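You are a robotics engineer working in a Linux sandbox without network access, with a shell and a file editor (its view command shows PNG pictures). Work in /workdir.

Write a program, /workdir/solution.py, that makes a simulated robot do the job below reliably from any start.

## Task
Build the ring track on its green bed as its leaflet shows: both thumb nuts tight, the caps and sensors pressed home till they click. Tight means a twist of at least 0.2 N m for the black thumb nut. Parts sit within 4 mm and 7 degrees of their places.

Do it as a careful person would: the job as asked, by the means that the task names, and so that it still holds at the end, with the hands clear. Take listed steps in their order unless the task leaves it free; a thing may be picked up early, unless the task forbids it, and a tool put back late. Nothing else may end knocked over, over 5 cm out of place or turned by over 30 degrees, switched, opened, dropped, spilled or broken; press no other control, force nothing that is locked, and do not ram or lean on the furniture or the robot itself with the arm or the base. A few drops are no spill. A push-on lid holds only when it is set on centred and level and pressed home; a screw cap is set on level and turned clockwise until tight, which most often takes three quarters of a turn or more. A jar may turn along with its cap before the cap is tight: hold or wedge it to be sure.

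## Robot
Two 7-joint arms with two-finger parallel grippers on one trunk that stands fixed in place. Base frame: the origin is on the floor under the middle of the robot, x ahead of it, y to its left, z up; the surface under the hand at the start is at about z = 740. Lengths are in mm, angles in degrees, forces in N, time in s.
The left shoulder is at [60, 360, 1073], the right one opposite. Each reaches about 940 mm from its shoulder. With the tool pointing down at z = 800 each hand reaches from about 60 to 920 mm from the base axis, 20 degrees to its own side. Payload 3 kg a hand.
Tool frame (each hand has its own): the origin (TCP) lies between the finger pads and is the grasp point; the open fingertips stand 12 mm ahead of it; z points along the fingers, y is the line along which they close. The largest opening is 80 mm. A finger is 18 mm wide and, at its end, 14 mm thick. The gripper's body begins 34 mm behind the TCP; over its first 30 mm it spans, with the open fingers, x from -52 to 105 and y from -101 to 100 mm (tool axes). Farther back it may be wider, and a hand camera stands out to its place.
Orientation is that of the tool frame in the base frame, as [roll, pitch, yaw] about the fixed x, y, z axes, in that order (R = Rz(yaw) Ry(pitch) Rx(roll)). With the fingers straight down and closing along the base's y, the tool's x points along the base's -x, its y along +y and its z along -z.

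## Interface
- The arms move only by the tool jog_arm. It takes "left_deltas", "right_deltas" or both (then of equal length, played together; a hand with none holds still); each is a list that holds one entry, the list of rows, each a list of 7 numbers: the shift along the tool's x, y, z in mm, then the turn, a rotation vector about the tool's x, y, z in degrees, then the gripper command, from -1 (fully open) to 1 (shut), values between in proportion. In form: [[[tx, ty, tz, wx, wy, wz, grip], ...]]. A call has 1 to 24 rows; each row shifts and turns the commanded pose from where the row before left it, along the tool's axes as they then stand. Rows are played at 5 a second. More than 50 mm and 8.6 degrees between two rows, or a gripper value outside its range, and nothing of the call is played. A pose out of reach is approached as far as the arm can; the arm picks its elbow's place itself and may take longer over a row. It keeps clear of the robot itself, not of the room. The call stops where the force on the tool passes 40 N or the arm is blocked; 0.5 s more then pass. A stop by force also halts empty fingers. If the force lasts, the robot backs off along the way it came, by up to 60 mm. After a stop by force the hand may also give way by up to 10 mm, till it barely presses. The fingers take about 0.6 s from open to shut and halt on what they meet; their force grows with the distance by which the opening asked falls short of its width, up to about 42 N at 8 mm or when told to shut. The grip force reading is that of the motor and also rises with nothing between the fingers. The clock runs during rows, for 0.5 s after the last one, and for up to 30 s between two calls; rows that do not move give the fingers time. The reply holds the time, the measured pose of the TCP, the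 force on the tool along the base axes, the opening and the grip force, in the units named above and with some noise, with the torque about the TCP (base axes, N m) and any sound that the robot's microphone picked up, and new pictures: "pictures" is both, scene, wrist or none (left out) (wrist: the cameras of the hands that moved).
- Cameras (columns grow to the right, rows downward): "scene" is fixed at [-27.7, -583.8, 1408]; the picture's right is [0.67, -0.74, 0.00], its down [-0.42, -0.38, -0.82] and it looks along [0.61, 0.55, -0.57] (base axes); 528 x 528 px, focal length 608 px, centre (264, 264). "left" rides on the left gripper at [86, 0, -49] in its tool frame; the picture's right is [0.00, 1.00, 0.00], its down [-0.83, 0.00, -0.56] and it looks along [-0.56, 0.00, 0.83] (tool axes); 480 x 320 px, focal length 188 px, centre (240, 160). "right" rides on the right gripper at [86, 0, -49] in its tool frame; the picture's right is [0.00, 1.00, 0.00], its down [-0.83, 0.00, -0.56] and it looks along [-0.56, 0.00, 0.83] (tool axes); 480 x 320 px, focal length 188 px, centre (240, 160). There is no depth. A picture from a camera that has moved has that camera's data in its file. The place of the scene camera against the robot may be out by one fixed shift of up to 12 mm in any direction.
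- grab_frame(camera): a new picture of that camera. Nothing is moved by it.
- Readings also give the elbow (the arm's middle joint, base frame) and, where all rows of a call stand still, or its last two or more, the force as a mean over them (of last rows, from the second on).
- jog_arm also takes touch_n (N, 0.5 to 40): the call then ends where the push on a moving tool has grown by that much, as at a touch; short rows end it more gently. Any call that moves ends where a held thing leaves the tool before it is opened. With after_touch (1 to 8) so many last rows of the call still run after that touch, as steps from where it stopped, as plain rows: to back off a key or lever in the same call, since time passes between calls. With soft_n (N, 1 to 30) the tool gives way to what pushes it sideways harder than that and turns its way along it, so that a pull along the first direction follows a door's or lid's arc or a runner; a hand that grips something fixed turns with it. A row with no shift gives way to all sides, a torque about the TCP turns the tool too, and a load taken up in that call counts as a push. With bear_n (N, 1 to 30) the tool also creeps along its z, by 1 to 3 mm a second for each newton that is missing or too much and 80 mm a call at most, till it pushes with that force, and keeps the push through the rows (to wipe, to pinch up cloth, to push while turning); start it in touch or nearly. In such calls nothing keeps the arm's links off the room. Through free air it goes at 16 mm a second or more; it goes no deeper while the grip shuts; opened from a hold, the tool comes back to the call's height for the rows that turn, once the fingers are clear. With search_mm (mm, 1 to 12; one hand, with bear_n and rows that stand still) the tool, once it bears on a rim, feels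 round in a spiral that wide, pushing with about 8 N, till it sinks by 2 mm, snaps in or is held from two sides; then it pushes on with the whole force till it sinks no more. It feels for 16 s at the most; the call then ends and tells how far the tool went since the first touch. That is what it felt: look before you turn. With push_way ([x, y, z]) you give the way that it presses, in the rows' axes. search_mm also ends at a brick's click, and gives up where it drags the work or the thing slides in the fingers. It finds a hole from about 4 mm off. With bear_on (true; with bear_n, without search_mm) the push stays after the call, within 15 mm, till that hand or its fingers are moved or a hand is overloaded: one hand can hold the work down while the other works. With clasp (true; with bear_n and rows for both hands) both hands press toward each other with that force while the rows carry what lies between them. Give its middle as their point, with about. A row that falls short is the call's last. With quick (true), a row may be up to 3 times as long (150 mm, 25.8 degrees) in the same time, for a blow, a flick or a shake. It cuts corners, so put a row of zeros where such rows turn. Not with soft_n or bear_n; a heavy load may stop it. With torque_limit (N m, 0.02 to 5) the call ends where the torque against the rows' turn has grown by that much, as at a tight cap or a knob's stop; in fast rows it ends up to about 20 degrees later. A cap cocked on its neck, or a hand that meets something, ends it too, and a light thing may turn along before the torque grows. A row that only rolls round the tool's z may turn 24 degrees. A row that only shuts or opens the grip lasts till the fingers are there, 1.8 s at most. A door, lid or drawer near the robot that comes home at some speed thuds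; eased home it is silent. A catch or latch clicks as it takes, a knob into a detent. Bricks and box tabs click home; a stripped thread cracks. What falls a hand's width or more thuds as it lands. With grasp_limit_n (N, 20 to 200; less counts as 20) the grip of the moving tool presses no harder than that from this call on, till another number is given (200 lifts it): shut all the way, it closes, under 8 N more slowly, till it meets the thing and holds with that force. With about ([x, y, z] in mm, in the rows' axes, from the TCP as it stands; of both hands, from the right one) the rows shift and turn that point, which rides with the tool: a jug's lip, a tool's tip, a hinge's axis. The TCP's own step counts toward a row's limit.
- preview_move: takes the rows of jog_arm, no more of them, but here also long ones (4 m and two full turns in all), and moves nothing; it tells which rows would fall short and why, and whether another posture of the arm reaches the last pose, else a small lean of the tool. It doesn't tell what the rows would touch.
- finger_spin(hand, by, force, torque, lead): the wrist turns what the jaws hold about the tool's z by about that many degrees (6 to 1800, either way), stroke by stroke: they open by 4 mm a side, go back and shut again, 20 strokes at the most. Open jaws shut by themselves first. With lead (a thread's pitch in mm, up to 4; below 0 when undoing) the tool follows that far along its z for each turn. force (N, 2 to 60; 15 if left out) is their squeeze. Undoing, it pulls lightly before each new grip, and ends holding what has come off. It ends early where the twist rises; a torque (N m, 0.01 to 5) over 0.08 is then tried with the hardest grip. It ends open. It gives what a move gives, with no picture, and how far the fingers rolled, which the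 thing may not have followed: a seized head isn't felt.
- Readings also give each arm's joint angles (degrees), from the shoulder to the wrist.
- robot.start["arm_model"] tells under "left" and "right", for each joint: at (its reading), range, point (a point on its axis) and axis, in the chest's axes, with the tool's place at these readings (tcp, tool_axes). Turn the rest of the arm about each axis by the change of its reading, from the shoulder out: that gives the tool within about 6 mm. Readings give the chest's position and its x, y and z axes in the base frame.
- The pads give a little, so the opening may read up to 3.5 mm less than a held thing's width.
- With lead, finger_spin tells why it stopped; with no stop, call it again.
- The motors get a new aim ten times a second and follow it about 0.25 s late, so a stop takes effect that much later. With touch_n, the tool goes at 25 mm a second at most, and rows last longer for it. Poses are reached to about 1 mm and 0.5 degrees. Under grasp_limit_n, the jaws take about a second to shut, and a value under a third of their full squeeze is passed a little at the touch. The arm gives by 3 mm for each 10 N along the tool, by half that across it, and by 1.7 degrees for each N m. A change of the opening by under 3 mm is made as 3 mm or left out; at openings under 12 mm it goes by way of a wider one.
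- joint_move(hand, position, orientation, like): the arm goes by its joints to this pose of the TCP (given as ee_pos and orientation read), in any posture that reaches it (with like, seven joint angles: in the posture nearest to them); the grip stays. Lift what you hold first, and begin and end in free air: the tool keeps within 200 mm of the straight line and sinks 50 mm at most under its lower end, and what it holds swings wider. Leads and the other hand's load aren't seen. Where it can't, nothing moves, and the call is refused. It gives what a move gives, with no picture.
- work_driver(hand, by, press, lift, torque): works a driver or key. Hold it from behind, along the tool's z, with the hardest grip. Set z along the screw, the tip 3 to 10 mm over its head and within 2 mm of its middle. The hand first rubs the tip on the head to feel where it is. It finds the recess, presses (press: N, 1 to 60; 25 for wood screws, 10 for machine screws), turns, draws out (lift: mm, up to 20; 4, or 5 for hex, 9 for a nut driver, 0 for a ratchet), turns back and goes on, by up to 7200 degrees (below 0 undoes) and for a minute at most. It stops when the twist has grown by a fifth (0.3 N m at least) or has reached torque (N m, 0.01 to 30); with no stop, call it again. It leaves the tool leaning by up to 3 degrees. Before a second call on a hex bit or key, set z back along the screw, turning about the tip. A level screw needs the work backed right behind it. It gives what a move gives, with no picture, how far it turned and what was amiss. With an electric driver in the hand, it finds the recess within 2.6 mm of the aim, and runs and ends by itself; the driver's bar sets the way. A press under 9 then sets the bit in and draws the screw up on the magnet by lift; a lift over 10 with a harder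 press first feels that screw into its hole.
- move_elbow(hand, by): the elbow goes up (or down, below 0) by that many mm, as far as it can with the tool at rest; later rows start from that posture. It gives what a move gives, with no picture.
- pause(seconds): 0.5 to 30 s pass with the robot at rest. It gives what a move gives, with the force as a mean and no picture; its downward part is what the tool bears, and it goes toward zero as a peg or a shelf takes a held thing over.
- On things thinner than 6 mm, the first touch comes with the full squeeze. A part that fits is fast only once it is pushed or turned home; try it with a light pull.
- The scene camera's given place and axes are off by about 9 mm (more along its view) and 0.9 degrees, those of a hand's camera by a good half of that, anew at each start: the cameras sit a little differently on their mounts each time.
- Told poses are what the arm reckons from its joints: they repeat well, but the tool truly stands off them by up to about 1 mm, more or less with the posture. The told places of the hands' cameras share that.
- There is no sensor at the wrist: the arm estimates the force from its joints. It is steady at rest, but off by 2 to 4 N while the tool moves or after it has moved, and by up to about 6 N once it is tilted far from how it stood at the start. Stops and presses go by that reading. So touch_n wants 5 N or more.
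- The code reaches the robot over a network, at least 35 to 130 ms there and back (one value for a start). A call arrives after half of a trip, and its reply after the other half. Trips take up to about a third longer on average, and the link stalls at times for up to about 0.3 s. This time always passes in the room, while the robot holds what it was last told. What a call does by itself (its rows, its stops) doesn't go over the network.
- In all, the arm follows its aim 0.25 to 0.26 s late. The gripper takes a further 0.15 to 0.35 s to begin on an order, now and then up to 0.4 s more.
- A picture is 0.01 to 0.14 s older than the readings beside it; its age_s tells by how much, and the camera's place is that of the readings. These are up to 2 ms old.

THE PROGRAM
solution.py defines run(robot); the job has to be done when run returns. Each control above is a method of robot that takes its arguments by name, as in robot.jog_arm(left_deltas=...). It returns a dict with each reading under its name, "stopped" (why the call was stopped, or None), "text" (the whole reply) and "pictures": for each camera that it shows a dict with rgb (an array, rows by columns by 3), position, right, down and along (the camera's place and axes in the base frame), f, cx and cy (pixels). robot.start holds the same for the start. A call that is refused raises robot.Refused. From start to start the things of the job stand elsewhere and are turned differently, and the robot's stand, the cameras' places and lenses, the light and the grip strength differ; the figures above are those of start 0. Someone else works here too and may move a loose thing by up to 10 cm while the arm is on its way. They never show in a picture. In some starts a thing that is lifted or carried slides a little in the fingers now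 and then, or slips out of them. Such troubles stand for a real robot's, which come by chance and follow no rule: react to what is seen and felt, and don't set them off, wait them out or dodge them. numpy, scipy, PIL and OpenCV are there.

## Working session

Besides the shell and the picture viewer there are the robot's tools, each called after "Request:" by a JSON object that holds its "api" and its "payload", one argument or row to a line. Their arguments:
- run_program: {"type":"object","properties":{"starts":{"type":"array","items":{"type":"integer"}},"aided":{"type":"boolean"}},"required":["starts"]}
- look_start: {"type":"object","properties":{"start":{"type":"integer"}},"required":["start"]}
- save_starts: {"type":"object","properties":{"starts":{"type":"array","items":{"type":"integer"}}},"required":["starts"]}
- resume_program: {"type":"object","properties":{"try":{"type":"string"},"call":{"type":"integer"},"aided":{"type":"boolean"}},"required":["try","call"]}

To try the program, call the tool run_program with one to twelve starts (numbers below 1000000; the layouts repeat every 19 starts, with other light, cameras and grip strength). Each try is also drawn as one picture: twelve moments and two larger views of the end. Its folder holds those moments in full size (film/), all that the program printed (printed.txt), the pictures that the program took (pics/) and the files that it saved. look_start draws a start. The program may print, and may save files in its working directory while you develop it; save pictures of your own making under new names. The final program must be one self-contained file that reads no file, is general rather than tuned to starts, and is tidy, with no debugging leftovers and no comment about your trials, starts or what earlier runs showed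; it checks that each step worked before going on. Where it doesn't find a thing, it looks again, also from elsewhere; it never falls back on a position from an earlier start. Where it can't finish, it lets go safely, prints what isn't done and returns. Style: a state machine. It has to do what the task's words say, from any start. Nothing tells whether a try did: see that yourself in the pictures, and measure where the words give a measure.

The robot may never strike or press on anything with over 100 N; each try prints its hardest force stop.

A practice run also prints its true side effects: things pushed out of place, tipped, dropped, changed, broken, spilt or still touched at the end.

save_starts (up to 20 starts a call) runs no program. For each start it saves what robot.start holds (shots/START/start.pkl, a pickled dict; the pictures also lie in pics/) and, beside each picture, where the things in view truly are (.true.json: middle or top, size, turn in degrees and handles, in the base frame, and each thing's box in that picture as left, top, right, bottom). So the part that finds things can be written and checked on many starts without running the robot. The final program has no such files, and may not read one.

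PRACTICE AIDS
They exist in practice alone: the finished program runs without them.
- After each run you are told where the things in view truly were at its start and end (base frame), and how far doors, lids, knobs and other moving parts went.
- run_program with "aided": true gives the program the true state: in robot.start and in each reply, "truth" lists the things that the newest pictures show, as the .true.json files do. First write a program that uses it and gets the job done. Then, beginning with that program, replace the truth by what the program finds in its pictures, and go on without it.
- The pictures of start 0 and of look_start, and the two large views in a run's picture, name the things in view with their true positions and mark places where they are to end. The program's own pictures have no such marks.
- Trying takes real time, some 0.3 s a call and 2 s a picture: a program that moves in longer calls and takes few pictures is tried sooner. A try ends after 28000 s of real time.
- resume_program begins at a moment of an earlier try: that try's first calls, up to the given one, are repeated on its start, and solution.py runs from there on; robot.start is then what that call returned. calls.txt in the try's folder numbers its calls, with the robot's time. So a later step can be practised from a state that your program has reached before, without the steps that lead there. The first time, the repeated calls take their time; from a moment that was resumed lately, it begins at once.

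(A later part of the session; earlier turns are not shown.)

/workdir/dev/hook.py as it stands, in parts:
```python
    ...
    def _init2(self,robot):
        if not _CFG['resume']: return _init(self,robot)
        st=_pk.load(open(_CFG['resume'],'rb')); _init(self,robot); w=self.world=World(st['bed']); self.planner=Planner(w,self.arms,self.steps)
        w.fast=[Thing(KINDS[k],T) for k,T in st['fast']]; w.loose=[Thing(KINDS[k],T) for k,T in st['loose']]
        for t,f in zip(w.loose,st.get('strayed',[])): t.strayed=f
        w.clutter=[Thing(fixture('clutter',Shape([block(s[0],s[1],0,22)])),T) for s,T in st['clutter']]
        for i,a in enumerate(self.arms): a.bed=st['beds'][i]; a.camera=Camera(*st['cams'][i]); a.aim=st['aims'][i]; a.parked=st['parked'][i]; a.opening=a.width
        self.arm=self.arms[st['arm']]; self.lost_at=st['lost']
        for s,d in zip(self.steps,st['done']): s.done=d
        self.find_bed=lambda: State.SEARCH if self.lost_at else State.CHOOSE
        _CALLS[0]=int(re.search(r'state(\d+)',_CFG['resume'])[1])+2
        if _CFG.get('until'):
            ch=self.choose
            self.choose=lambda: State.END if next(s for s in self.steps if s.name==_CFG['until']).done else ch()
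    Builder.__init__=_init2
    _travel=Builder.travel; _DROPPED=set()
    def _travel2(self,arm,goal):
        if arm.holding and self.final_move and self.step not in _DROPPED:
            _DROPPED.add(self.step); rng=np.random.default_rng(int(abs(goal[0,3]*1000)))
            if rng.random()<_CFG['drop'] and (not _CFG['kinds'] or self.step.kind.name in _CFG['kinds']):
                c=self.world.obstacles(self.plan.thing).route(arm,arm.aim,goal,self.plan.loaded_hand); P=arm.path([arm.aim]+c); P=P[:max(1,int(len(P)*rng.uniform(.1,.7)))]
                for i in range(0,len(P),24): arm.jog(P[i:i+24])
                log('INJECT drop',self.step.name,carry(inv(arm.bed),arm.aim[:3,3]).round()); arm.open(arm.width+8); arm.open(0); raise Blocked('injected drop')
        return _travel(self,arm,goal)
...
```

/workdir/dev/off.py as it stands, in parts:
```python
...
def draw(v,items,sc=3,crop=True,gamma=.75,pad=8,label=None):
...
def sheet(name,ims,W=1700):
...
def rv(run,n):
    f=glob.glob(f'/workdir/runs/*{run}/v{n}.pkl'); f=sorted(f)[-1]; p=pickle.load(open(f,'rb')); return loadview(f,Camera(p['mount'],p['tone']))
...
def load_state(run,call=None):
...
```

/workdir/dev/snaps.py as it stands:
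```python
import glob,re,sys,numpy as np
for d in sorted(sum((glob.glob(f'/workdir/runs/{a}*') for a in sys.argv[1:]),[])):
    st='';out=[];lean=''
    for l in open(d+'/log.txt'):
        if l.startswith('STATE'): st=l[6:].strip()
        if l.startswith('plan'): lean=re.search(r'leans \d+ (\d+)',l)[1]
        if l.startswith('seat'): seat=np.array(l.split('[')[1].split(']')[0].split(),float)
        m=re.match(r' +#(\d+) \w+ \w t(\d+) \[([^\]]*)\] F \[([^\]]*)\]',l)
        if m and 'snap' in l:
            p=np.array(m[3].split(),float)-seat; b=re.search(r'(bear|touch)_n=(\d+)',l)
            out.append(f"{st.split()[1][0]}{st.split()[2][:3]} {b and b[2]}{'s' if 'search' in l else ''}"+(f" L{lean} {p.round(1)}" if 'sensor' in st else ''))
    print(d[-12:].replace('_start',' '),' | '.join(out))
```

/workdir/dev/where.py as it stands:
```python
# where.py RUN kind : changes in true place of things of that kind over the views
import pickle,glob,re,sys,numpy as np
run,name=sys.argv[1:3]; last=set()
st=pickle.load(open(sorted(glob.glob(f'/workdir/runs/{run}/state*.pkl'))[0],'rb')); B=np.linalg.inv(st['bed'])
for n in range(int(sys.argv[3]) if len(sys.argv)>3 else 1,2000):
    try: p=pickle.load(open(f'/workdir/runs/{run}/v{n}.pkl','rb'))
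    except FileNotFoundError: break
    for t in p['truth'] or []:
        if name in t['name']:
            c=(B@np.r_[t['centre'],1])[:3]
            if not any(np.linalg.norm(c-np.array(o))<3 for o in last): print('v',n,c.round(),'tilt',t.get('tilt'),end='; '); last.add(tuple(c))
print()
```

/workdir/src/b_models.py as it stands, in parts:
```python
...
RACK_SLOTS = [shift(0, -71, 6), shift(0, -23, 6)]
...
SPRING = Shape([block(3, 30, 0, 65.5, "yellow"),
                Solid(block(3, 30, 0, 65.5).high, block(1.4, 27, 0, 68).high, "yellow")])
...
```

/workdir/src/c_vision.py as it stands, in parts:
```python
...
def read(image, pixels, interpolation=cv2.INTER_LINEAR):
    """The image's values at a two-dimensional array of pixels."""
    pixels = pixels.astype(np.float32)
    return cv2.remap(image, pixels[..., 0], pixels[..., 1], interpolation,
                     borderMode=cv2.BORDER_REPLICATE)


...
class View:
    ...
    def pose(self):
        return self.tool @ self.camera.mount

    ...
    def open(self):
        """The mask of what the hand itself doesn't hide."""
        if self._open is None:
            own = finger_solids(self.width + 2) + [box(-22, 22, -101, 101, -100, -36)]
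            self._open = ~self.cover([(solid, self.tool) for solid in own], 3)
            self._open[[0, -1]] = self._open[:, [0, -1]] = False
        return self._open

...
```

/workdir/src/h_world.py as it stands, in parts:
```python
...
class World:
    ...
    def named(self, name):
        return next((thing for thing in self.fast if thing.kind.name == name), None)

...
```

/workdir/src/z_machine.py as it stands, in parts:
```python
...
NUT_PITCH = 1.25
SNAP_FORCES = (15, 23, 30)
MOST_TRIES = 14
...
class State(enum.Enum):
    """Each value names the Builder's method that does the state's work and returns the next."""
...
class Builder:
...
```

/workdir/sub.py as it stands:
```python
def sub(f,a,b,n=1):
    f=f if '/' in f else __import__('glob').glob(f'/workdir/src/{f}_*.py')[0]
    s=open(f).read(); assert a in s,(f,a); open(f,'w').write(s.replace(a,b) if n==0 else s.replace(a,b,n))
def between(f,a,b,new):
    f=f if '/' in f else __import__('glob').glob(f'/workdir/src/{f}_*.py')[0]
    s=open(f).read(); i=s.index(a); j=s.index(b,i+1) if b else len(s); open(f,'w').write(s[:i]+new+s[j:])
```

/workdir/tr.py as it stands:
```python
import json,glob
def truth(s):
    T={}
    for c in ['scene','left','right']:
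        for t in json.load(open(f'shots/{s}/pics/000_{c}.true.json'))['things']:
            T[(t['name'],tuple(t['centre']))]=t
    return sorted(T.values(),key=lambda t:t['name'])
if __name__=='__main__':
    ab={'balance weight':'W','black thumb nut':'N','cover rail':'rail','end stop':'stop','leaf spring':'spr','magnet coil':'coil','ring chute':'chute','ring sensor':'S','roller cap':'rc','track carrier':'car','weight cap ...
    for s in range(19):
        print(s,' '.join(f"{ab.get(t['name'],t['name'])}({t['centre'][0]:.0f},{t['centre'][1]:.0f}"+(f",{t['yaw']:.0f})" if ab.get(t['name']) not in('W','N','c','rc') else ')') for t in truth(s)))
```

```bash
cd /workdir && r=$(ls runs | tail -1); echo $r; python dev/brief.py ${r:0:3}; python dev/snaps.py ${r:0:3}; awk '/STATE (insert|grasp|lift) (left|right) sensor/{c=1} /STATE choose/{c=0} c' runs/$r/log.txt | grep "STATE\|seat\|bear_n\|touch_n\|TILT\|refine" | cut -c1-150 | tail -50
```

```text
029_start136
029_start136 check->search left cap call 190 | found cap[-94 1 45] tilt1 | insert left cap call 208 | check->search right cap call 244 | found cap[93 0 45] tilt1 | insert right cap call 269 | nut [132 114 9] ASIDE to [0 -160] right cost 6.6 | found nut[-2 -160 9] tilt0 | check->search left sensor call 469 | found sensor[-78 -9 131] tilt0 | insert left sensor call 489 | sensor [-61 98 8] ASIDE to [-14.3 -151.8] left cost 13.7 | found sensor[-1 -163 8] tilt90 | check->search right sensor call 551 | found sensor[80 -8 130] tilt0 | insert right sensor call 570 | spins 1120 900 118! 990 900 281! 

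029 136 lcap 23 | rcap 15 | lsen 30 L0 [ 2.  0. -1.] | rsen 23 L0 [ 0.8  0.4 -0.9]
seat [628.  219.6 877.6] shift [-0.6 -0.8  0. ]
   #463 jog r t1023 [628.2 220.  878.1] F [ 3.3 -0.5  6.5] w 14.9 touch_n=6
STATE check left sensor call 466
refine sensor 0.89 [ 0.4  0.6  1.7 -0.   0.1 -0. ]
STATE search left sensor call 469
STATE grasp left sensor call 484
   #485 jog l t1055 [635.  218.  877.9] F [0.9 1.5 0.1] w 30.0 touch_n=10
STATE lift left sensor call 486
STATE carry left sensor call 487
STATE insert left sensor call 489
seat [635.  217.  877.3] shift [-0.7 -0.4 -0. ]
   #493 jog l t1067 [635.7 217.5 878. ] F [0.4 2.4 0.2] w 15.2 touch_n=6 stopped in row 11 (left hand): TOUCH
   #494 jog l t1069 [636.1 216.7 877.8] F [-1.3  7.4 13.1] w 15.2 bear_n=15
   TILT [('r rail', [644.0, 139.0, 858.0], 0), ('sensor', [636.0, 217.0, 872.0], 0)]
   #496 jog l t1071 [636.5 216.6 877.7] F [-0.8 11.3 17. ] w 15.2 bear_n=23
   TILT [('r rail', [644.0, 139.0, 858.0], 0), ('sensor', [637.0, 217.0, 872.0], 0)]
   #498 jog l t1073 [637.  217.  876.3] F [-5.9 17.9 24.6] w 15.2 bear_n=30 heard: snap
   TILT [('r rail', [645.0, 139.0, 858.0], 0), ('sensor', [637.0, 217.0, 871.0], 0)]
STATE check left sensor call 501
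refine sensor 0.73 [ 0.1  0.3 -0.2  0.1  0.1 -0. ]
STATE grasp right sensor call 511
   #512 jog l t1098 [742.6 200.8 754.9] F [1.2 2.6 0.4] w 47.2 touch_n=10
STATE lift right sensor call 513
STATE carry right sensor call 514
STATE set_down right sensor call 517
   #519 jog l t1115 [483.7 139.3 754.5] F [0.8 2.1 0.3] w 32.3 touch_n=6 stopped in row 14 (left hand): TOUCH
STATE search right sensor call 521
STATE grasp right sensor call 535
   #536 jog r t1146 [477.  136.5 756.6] F [ 1.6  0.1 -1. ] w 29.7 touch_n=10
STATE lift right sensor call 537
STATE carry right sensor call 538
STATE insert right sensor call 541
seat [638.   52.3 878.6] shift [-0.1 -0.1  0. ]
   #545 jog r t1163 [638.3  53.2 880.1] F [ 1.1  0.4 -1.7] w 14.9 touch_n=6 stopped in row 12 (right hand): TOUCH
STATE check right sensor call 548
refine sensor 0.90 [-0.4  0.1  2.  -0.  -0.   0. ]
STATE search right sensor call 551
STATE grasp right sensor call 565
   #566 jog l t1197 [636.1  59.6 877.4] F [0.2 0.6 1.4] w 30.0 touch_n=10
STATE lift right sensor call 567
STATE carry right sensor call 568
STATE insert right sensor call 570
seat [635.6  60.2 877.3] shift [-0.1 -0.1 -0. ]
   #574 jog l t1208 [636.2  59.7 878.1] F [0.4 2.9 2.3] w 15.2 touch_n=6 stopped in row 11 (left hand): TOUCH
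   #575 jog l t1210 [635.9  60.3 877.5] F [-0.5 -0.7 15.7] w 15.2 bear_n=15
   TILT [('r rail', [644.0, 139.0, 858.0], 0), ('sensor', [636.0, 61.0, 872.0], 3), ('sensor', [636.0, 218.0, 871.0], 0)]
   #577 jog l t1213 [636.4  60.6 876.4] F [-2.4 -4.  23.2] w 15.2 bear_n=23 heard: snap
   TILT [('r rail', [644.0, 140.0, 858.0], 0), ('sensor', [636.0, 62.0, 871.0], 0), ('sensor', [636.0, 219.0, 871.0], 0)]
STATE check right sensor call 580
refine sensor 0.76 [ 0.4  0.  -0.2 -0.2 -0.  -0. ]
```

```bash
cd /workdir && python - <<'EOF'
from sub import *
sub('z','SNAP_FORCES = (15, 23, 30)','SNAP_FORCES = (15, 23, 30, 35)')
between('dev/hook.py',"        if _CFG.get('until'):","    Builder.__init__=_init2","""    _ch=Builder.choose
    Builder.choose=lambda self: State.END if _CFG.get('until') and next(s for s in self.steps if s.name==_CFG['until']).done else _ch(self)
""")
sub('dev/hook.py',"P=P[:max(1,int(len(P)*rng.uniform(.1,.7)))]","P=P[:int(rng.choice([0,0,0,2,3,4,5]))]")
EOF
./bd drop=1 kinds=spring until=right_spring
```

```text
2187 lines
```

Request:
{"api": "run_program", "payload": {
  "starts": [145,146,147,148],
  "aided": true
}}

```text
start 145: the program ran to its end; ended at 272 s after 173 calls; force stops 0; side effects: none; picture: runs/030_start145/film.png
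truly, at the start (base frame, mm): leaf spring middle [524.0, -136.0, 780.0], turned -90.0 degrees; leaf spring middle [572.0, -140.0, 780.0], turned -90.0 degrees; magnet coil middle [429.0, -130.0, 760.0], turned -126.0 degrees; balance weight middle [447.0, -200.0, 749.0], turned 101.0 degrees; balance weight middle [691.0, 45.0, 749.0], turned 176.0 degrees; track carrier middle [482.0, 14.0, 768.0], turned -76.0 degrees; ring chute middle [495.0, 251.0, 750.0], turned -148.0 degrees; cover rail middle [648.0, 291.0, 744.0], turned -84.0 degrees; end stop middle [544.0, -312.0, 747.0], turned 52.0 degrees; weight cap middle [737.0, -199.0, 746.0], turned -25.0 degrees; weight cap middle [720.0, -260.0, 746.0], turned -144.0 degrees; black thumb nut middle [724.0, -103.0, 749.0], turned 161.0 degrees; black thumb nut middle [670.0, -97.0, 749.0], turned 37.0 degrees; ring sensor middle [503.0, -238.0, 748.0], turned -170.0 degrees; ring sensor middle [455.0, -280.0, 748.0], turned -178.0 degrees; bending roller middle [459.0, -377.0, 747.0], turned -90.0 degrees
truly, at the end (base frame, mm): leaf spring middle [603.0, -16.0, 811.0], turned -90.0 degrees; leaf spring middle [594.0, 93.0, 797.0], turned -90.0 degrees; magnet coil middle [594.0, 40.0, 780.0], turned -90.0 degrees; balance weight middle [447.0, -200.0, 749.0], turned 101.0 degrees; balance weight middle [691.0, 45.0, 749.0], turned 176.0 degrees; track carrier middle [482.0, 14.0, 768.0], turned -76.0 degrees; ring chute middle [495.0, 251.0, 750.0], turned -148.0 degrees; cover rail middle [648.0, 291.0, 744.0], turned -84.0 degrees; end stop middle [544.0, -312.0, 747.0], turned 52.0 degrees; weight cap middle [737.0, -199.0, 746.0], turned -25.0 degrees; weight cap middle [720.0, -260.0, 746.0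], turned -144.0 degrees; black thumb nut middle [724.0, -103.0, 749.0], turned 161.0 degrees; black thumb nut middle [670.0, -97.0, 749.0], turned 37.0 degrees; ring sensor middle [503.0, -238.0, 748.0], turned -170.0 degrees; ring sensor middle [455.0, -280.0, 748.0], turned -178.0 degrees; ring track leaflet middle [856.0, 40.0, 873.0], turned -90.0 degrees
carry: injected drop
carry: injected drop

start 146: the program ran to its end; ended at 1203 s after 811 calls; force stops 0; side effects: none; picture: runs/030_start146/film.png
truly, at the start (base frame, mm): leaf spring middle [574.0, -86.0, 780.0], turned -90.0 degrees; leaf spring middle [622.0, -90.0, 780.0], turned -90.0 degrees; magnet coil middle [480.0, -122.0, 760.0], turned -123.0 degrees; balance weight middle [528.0, 99.0, 749.0], turned -98.0 degrees; balance weight middle [534.0, 25.0, 749.0], turned 128.0 degrees; track carrier middle [545.0, 212.0, 768.0], turned 151.0 degrees; ring chute middle [616.0, 333.0, 750.0], turned -12.0 degrees; cover rail middle [610.0, 415.0, 744.0], turned 1.0 degrees; end stop middle [714.0, 0.0, 747.0], turned 7.0 degrees; weight cap middle [638.0, -262.0, 746.0], turned 126.0 degrees; weight cap middle [760.0, -49.0, 746.0], turned 79.0 degrees; black thumb nut middle [591.0, -162.0, 749.0], turned 164.0 degrees; black thumb nut middle [645.0, -144.0, 749.0], turned -137.0 degrees; ring sensor middle [736.0, 238.0, 748.0], turned 116.0 degrees; ring sensor middle [776.0, -138.0, 748.0], turned 40.0 degrees; bending roller middle [509.0, -327.0, 747.0], turned -90.0 degrees
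truly, at the end (base frame, mm): leaf spring middle [644.0, 143.0, 797.0], turned -90.0 degrees; leaf spring middle [465.0, -60.0, 742.0], turned 112.0 degrees; magnet coil middle [644.0, 90.0, 780.0], turned 180.0 degrees; balance weight middle [528.0, 99.0, 749.0], turned -98.0 degrees; balance weight middle [525.0, 20.0, 749.0], turned 101.0 degrees; track carrier middle [545.0, 212.0, 768.0], turned 151.0 degrees; ring chute middle [616.0, 333.0, 750.0], turned -12.0 degrees; cover rail middle [610.0, 415.0, 744.0], turned 1.0 degrees; weight cap middle [638.0, -262.0, 746.0], turned 126.0 degrees; weight cap middle [760.0, -49.0, 746.0], turned 79.0 degrees; black thumb nut middle [591.0, -162.0, 749.0], turned 164.0 degrees; black thumb nut middle [645.0, -144.0, 749.0], turned -137.0 degrees; ring sensor middle [736.0, 238.0, 748.0], turned 116.0 degrees; ring sensor middle [776.0, -138.0, 748.0], turned 40.0 degrees; ring track leaflet middle [906.0, 90.0, 873.0], turned -90.0 degrees
carry: injected drop
carry: injected drop
Giving up: too many tries to take a part
Not done: right spring, left weight, right weight, left cap, right cap, carrier, chute, rail, left nut, right

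start 147: the program ran to its end; ended at 1677 s after 735 calls; force stops 0; side effects: none; picture: runs/030_start147/film.png
truly, at the start (base frame, mm): leaf spring middle [674.0, -186.0, 780.0], turned -90.0 degrees; leaf spring middle [722.0, -190.0, 780.0], turned -90.0 degrees; magnet coil middle [601.0, -317.0, 760.0], turned 91.0 degrees; balance weight middle [617.0, -11.0, 749.0], turned 140.0 degrees; balance weight middle [633.0, -131.0, 749.0], turned -119.0 degrees; track carrier middle [617.0, 88.0, 768.0], turned 38.0 degrees; ring chute middle [658.0, 241.0, 750.0], turned 2.0 degrees; cover rail middle [727.0, 307.0, 744.0], turned -1.0 degrees; end stop middle [806.0, -233.0, 747.0], turned 9.0 degrees; weight cap middle [819.0, 9.0, 746.0], turned -41.0 degrees; weight cap middle [704.0, -352.0, 746.0], turned 96.0 degrees; black thumb nut middle [775.0, -353.0, 749.0], turned 100.0 degrees; black thumb nut middle [794.0, -298.0, 749.0], turned 35.0 degrees; ring sensor middle [885.0, -98.0, 748.0], turned 40.0 degrees; ring sensor middle [840.0, 126.0, 748.0], turned -89.0 degrees; bending roller middle [609.0, -427.0, 747.0], turned -90.0 degrees
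truly, at the end (base frame, mm): leaf spring middle [820.0, -93.0, 742.0], turned 27.0 degrees; leaf spring middle [744.0, 43.0, 797.0], turned -90.0 degrees; magnet coil middle [744.0, -10.0, 780.0], turned -180.0 degrees; balance weight middle [617.0, -11.0, 749.0], turned 140.0 degrees; balance weight middle [633.0, -131.0, 749.0], turned -119.0 degrees; track carrier middle [617.0, 88.0, 768.0], turned 38.0 degrees; ring chute middle [658.0, 241.0, 750.0], turned 2.0 degrees; cover rail middle [727.0, 307.0, 744.0], turned -1.0 degrees; end stop middle [806.0, -233.0, 747.0], turned 9.0 degrees; weight cap middle [854.0, -58.0, 746.0], turned -48.0 degrees; weight cap middle [704.0, -352.0, 746.0], turned 96.0 degrees; black thumb nut middle [775.0, -353.0, 749.0], turned 100.0 degrees; black thumb nut middle [794.0, -298.0, 749.0], turned 35.0 degrees; ring sensor middle [582.0, -191.0, 748.0], turned -149.0 degrees; ring sensor middle [562.0, -79.0, 748.0], turned -29.0 degrees; ring track leaflet middle [1006.0, -10.0, 873.0], turned -90.0 degrees
carry: injected drop
carry: injected drop
Giving up: too many tries to find a part again
Not done: right spring, left weight, right weight, left cap, right cap, carrier, chute, rail, left nut, right

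start 148: the program ran to its end; ended at 475 s after 342 calls; force stops 0; side effects: none; picture: runs/030_start148/film.png
truly, at the start (base frame, mm): leaf spring middle [574.0, -186.0, 780.0], turned -90.0 degrees; leaf spring middle [622.0, -190.0, 780.0], turned -90.0 degrees; magnet coil middle [562.0, 8.0, 760.0], turned -167.0 degrees; balance weight middle [681.0, -290.0, 749.0], turned 84.0 degrees; balance weight middle [580.0, -257.0, 749.0], turned 117.0 degrees; track carrier middle [667.0, 156.0, 768.0], turned -164.0 degrees; ring chute middle [644.0, 233.0, 750.0], turned 0.0 degrees; cover rail middle [636.0, 300.0, 744.0], turned 4.0 degrees; end stop middle [502.0, -52.0, 747.0], turned 82.0 degrees; weight cap middle [518.0, -200.0, 746.0], turned -165.0 degrees; weight cap middle [534.0, -367.0, 746.0], turned 170.0 degrees; black thumb nut middle [559.0, -71.0, 749.0], turned -114.0 degrees; black thumb nut middle [740.0, -116.0, 749.0], turned 132.0 degrees; ring sensor middle [628.0, -368.0, 748.0], turned 10.0 degrees; ring sensor middle [503.0, -2.0, 748.0], turned 146.0 degrees; roller cap middle [579.0, -417.0, 746.0], turned -90.0 degrees
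truly, at the end (base frame, mm): leaf spring middle [644.0, 43.0, 797.0], turned -90.0 degrees; leaf spring middle [606.0, -179.0, 776.0], turned -90.0 degrees; magnet coil middle [644.0, -10.0, 780.0], turned -90.0 degrees; balance weight middle [681.0, -290.0, 749.0], turned 84.0 degrees; balance weight middle [580.0, -257.0, 749.0], turned 117.0 degrees; track carrier middle [667.0, 156.0, 768.0], turned -164.0 degrees; ring chute middle [644.0, 233.0, 750.0], turned 0.0 degrees; cover rail middle [636.0, 300.0, 744.0], turned 4.0 degrees; end stop middle [502.0, -52.0, 747.0], turned 82.0 degrees; weight cap middle [518.0, -200.0, 746.0], turned -165.0 degrees; weight cap middle [534.0, -367.0, 746.0], turned 170.0 degrees; black thumb nut middle [559.0, -71.0, 749.0], turned -114.0 degrees; black thumb nut middle [740.0, -116.0, 749.0], turned 132.0 degrees; ring sensor middle [628.0, -368.0, 748.0], turned 10.0 degrees; ring sensor middle [503.0, -2.0, 748.0], turned 146.0 degrees; ring track leaflet middle [906.0, -10.0, 873.0], turned -90.0 degrees
carry: injected drop
Giving up: too many tries to find a way to take the right spring
Not done: right spring, left weight, right weight, left cap, right cap, carrier, chute, rail, left nut, right
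```

```bash
cd /workdir && python dev/brief.py 030 | cut -c1-1500; for s in 145 146 147 148; do python dev/where.py 030_start$s spring | cut -c1-500; done
```

```text
030_start145 INJECT drop left spring [181 -22 100] | found spring[179 -22 40] tilt2 | INJECT drop right spring [175 -70 100] | found spring[177 -70 40] tilt0 | insert right spring call 161 | spins 

030_start146 stop [90 71 7] ASIDE to [320 -180] right cost 4.1 | found stop[319 -179 7] tilt0 | INJECT drop left spring [175 -69 100] | found spring[179 -70 40] tilt2 | INJECT drop right spring [96 -5 124] | found spring[108 79 1] tilt90 | spring [108 79 1] ASIDE to [120.6 -163 ] right cost 18.1 | found spring[149 -179 1] tilt90 | weight [65 -110 9] ASIDE to [70 -120] right cost 5.9 | found weight[70 -118 9] tilt0 | weight [70 -118 9] ASIDE to [70 -120] right cost 5.9 | found weight[70 -119 9] tilt0 | weight [70 -119 9] ASIDE to [70 -120] right cost 5.9 | found weight[70 -119 9] tilt0 | weight [70 -119 9] ASIDE to [70 -120] right cost 5.9 | found weight[69 -118 9] tilt0 | weight [69 -118 9] ASIDE to [70 -120] right cost 5.9 | found weight[70 -119 9] tilt0 | weight [70 -119 9] ASIDE to [70 -120] right cost 5.9 | found weight[70 -119 9] tilt0 | weight [70 -119 9] ASIDE to [70 -120] right cost 5.9 | found weight[70 -119 9] tilt0 | weight [70 -119 9] ASIDE to [70 -120] right cost 5.9 | found weight[70 -120 9] tilt0 | weight [70 -120 9] ASIDE to [70 -120] right cost 5.9 | found weight[70 -119 9] tilt0 | weight [70 -119 9] ASIDE to [70 -120] right cost 5.9 | found weight[70 -119 9] tilt0 | weight [70 -119 9] ASIDE to [70 -120] right cost 5.9 | found weight[70 -120 9] tilt0 | weight [70 -120 9] ASIDE to [70 -120] right cost 5.9 | found weight[70 -119 9] tilt0 | weight [70 -119 9] ASIDE to [70 -120] right cost 5.9 | found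 weight[70 -119 9] tilt0 | weight [70 -119 9] ASIDE to [70 -120

030_start147 cap [-19 76 6] ASIDE to [70 -180] left cost 23.4 | approach->search coil call 58 | found cap[57 104 6] tilt0 | sensor [-135 95 8] ASIDE to [84.3 -188.2] left cost 15.9 | found sensor[69 -182 8] tilt90 | sensor [88 141 8] ASIDE to [194.3 -151.8] right cost 24.4 | found sensor[182 -161 8] tilt90 | INJECT drop left spring [182 -23 100] | found spring[178 -25 40] tilt2 | approach->search left spring call 164 | found spring[178 -22 40] tilt2 | INJECT drop right spring [95 -17 126] | found spring[89 77 1] tilt90 | spring [89 77 1] ASIDE to [30.6 -83 ] right cost 31.3 | grasp->search right spring call 225 | found spring[89 77 1] tilt90 | spring [89 77 1] ASIDE to [30.6 -83 ] right cost 31.2 | grasp->search right spring call 242 | found spring[89 77 1] tilt90 | spring [89 77 1] ASIDE to [30.6 -83 ] right cost 31.2 | grasp->search right spring call 259 | found spring[89 77 1] tilt90 | spring [89 77 1] ASIDE to [30.6 -83 ] right cost 31.3 | grasp->search right spring call 276 | found spring[89 77 1] tilt90 | spring [89 77 1] ASIDE to [30.6 -83 ] right cost 31.3 | grasp->search right spring call 293 | found spring[89 77 1] tilt90 | spring [89 77 1] ASIDE to [30.6 -83 ] right cost 31.2 | grasp->search right spring call 310 | found spring[90 77 1] tilt90 | spring [90 77 1] ASIDE to [30.6 -83 ] right cost 31.3 | grasp->search right spring call 327 | found spring[89 77 1] tilt90 | spring [89 77 1] ASIDE to [30.6 -83 ] right cost 31.2 | grasp->search right spring call 344 | foun

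030_start148 INJECT drop left spring [181 -23 150] | found spring[179 -27 40] tilt2 | approach->search left spring call 100 | found spring[180 -27 40] tilt3 | approach->search left spring call 111 | found spring[179 -27 40] tilt2 | grasp->search left spring call 128 | found spring[354 -154 19] tilt93 | approach->search left spring call 139 | found spring[180 -72 40] tilt1 | approach->search left spring call 150 | found spring[184 -72 40] tilt0 | grasp->search left spring call 165 | found spring[185 -72 40] tilt1 | grasp->search left spring call 180 | found spring[184 -72 40] tilt1 | approach->search left spring call 191 | found spring[185 -72 40] tilt0 | approach->search left spring call 202 | found spring[184 -72 40] tilt1 | grasp->search left spring call 217 | found spring[181 -72 40] tilt6 | insert left spring call 245 | insert left spring call 255 | insert left spring call 257 | choose->search right spring call 267 | found spring[182 -67 40] tilt1 | approach->search right spring call 278 | found spring[178 -67 40] tilt2 | approach->search right spring call 289 | found spring[179 -71 40] tilt1 | grasp->search right spring call 306 | found spring[179 -72 40] tilt0 | approach->search right spring call 317 | found spring[179 -72 40] tilt1 | approach->search right spring call 328 | found spring[170 -39 34] tilt94 | choose->search right spring call 334 | found spring[170 -40 35] tilt84 | Giving up: too many tries to find a way to take the right spring @choose right spring call 

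v 1 [176. -70.  39.] tilt 3; v 1 [180. -22.  39.] tilt 3; v 33 [180. -22.  74.] tilt 3; v 40 [-44.   0.  99.] tilt 12; v 41 [-46.   0.  86.] tilt 12; v 42 [-53.   0.  56.] tilt 12; v 47 [176. -70.  74.] tilt 2; v 48 [176. -62.  45.] tilt 18; v 53 [176. -62.  80.] tilt 18; v 54 [ 63.   8. 103.] tilt 21; v 55 [60.  7. 88.] tilt 21; v 56 [56.  9. 70.] tilt 22; 
v 1 [176. -70.  39.] tilt 3; v 1 [180. -22.  39.] tilt 3; v 40 [176. -71.  74.] tilt 3; v 41 [180. -70.  39.] tilt 6; v 47 [-42.   1. 108.] tilt 14; v 48 [-47.  -1.  87.] tilt 12; v 49 [-53.  -1.  57.] tilt 12; v 54 [179. -22.  74.] tilt 3; v 55 [107.  80.   1.] tilt 90; v 60 [107.  80.  35.] tilt 90; v 61 [ 150. -179.   32.] tilt 88; v 62 [ 150. -179.    1.] tilt 90; 
v 1 [176. -70.  39.] tilt 3; v 1 [180. -22.  39.] tilt 3; v 52 [180. -22.  74.] tilt 2; v 53 [176. -23.  39.] tilt 6; v 62 [176. -23.  74.] tilt 5; v 63 [-45.   0.  98.] tilt 12; v 64 [-48.   0.  86.] tilt 12; v 65 [-53.   0.  56.] tilt 12; v 70 [177. -70.  74.] tilt 2; v 71 [89. 76.  1.] tilt 90; v 118 [86. 75.  1.] tilt 90; v 125 [74. 74.  1.] tilt 90; v 214 [81. 76.  1.] tilt 90; 
v 1 [176. -71.  39.] tilt 3; v 1 [181. -23.  39.] tilt 3; v 33 [181. -23.  74.] tilt 3; v 34 [181. -71.  39.] tilt 6; v 34 [176. -41.  38.] tilt 69; v 83 [180. -71.  68.] tilt 5; v 84 [-42.   3. 102.] tilt 14; v 84 [174. -39.  36.] tilt 80; v 85 [-44.   3.  89.] tilt 14; v 86 [-49.   1.  78.] tilt 14; v 87 [-45.   1.  99.] tilt 14; v 92 [-44.   0.  93.] tilt 12; v 94 [-46.  -1.  83.] tilt 12; v 95 [-52.   0.  56.] tilt 12; v 111 [170. -39.  35.] tilt 84; 
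```

```bash
cd /workdir && grep -A22 "STATE choose right spring" runs/030_start147/log.txt | grep "^plan\|touch_n\|follow\|STATE grasp" -A0 | grep -v "^--" | sed -n '5,14p' | cut -c1-170; grep -A4 "STATE grasp right spring" runs/030_start147/log.txt | sed -n '7,17p' | cut -c1-150; echo; grep "^plan spring" runs/030_start146/log.txt | tail -1;  grep -A3 "STATE grasp right spring" runs/030_start146/log.txt | sed -n '6,9p' | cut -c1-150
cat > /tmp/a.py <<'EOF'
exec(open('/workdir/dev/off.py').read())
ims=[]
for run,ns in (('030_start145',(48,49,50)),('030_start148',(34,35,36,111,112,113))):
    w,*_=load_state(run)
    for n in ns:
        v=rv(run,n); ims.append(draw(v,[(SPRING,w.named('rack').pose@s) for s in RACK_SLOTS],sc=3.5,pad=12))
sheet('a',ims)
EOF
python /tmp/a.py
```

```text
   #200 jog r t362 [ 674.1 -186.4  806. ] F [ 1.2 -0.3  0.8] w 17.5 touch_n=10
plan spring [89. 77.  1.] ASIDE to [ 30.6 -83. ] right cost 31.3 leans 15 15 [17.5 -0.  28. ]  10s
follow spring 0.79 [ 0.  -0.1 -0.3  1.  -0.  -0. ]
follow spring 0.82 [ 0.2 -0.1  0.8 -0.2 -0.  -0. ]
STATE grasp right spring call 223
   #224 jog r t411 [ 817.  -102.9  754.2] F [ 2.3 -0.4 -1. ] w 57.0 touch_n=6
plan spring [89. 77.  1.] ASIDE to [ 30.6 -83. ] right cost 31.2 leans 15 15 [17.5 -0.  28. ]  10s
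follow spring 0.79 [ 0.  -0.   0.6  0.8 -0.  -0. ]
follow spring 0.82 [ 0.1 -0.  -0.2 -0.1 -0.  -0. ]
STATE grasp right spring call 240
STATE grasp right spring call 223
   #224 jog r t411 [ 817.  -102.9  754.2] F [ 2.3 -0.4 -1. ] w 57.0 touch_n=6
   #225 jog r t412 [ 816.7 -103.2  804.2] F [ 0.5  0.8 -2.7] w 57.0
STATE search right spring call 225
   #226 jog r t418 [741.4 -39.4 920.7] F [ 0.5 -0.1 -1.7] w 80.0
--
STATE grasp right spring call 240
   #241 jog r t454 [ 817.  -103.2  754.5] F [1.7 0.  0.1] w 57.0 touch_n=6
   #242 jog r t455 [ 816.7 -102.3  804.9] F [ 2.9 -0.2 -1.2] w 57.0
STATE search right spring call 242
   #243 jog r t461 [741.4 -38.2 920.1] F [ 3.   1.4 -0.4] w 80.0

plan spring [108.  79.   1.] ASIDE to [ 120.6 -163. ] right cost 18.1 leans 0 0 [12.  0. 10.]  1s
STATE grasp right spring call 171
   #172 jog r t270 [742.7  -3.3 752.9] F [ 1.9 -2.   0.2] w 43.7 touch_n=6 stopped in row 21 (right hand): TOUCH
   #173 jog r t272 [742.7  -3.3 752.8] F [ 2.  -2.2  0.2] w 28.9
STATE lift right spring call 173
```

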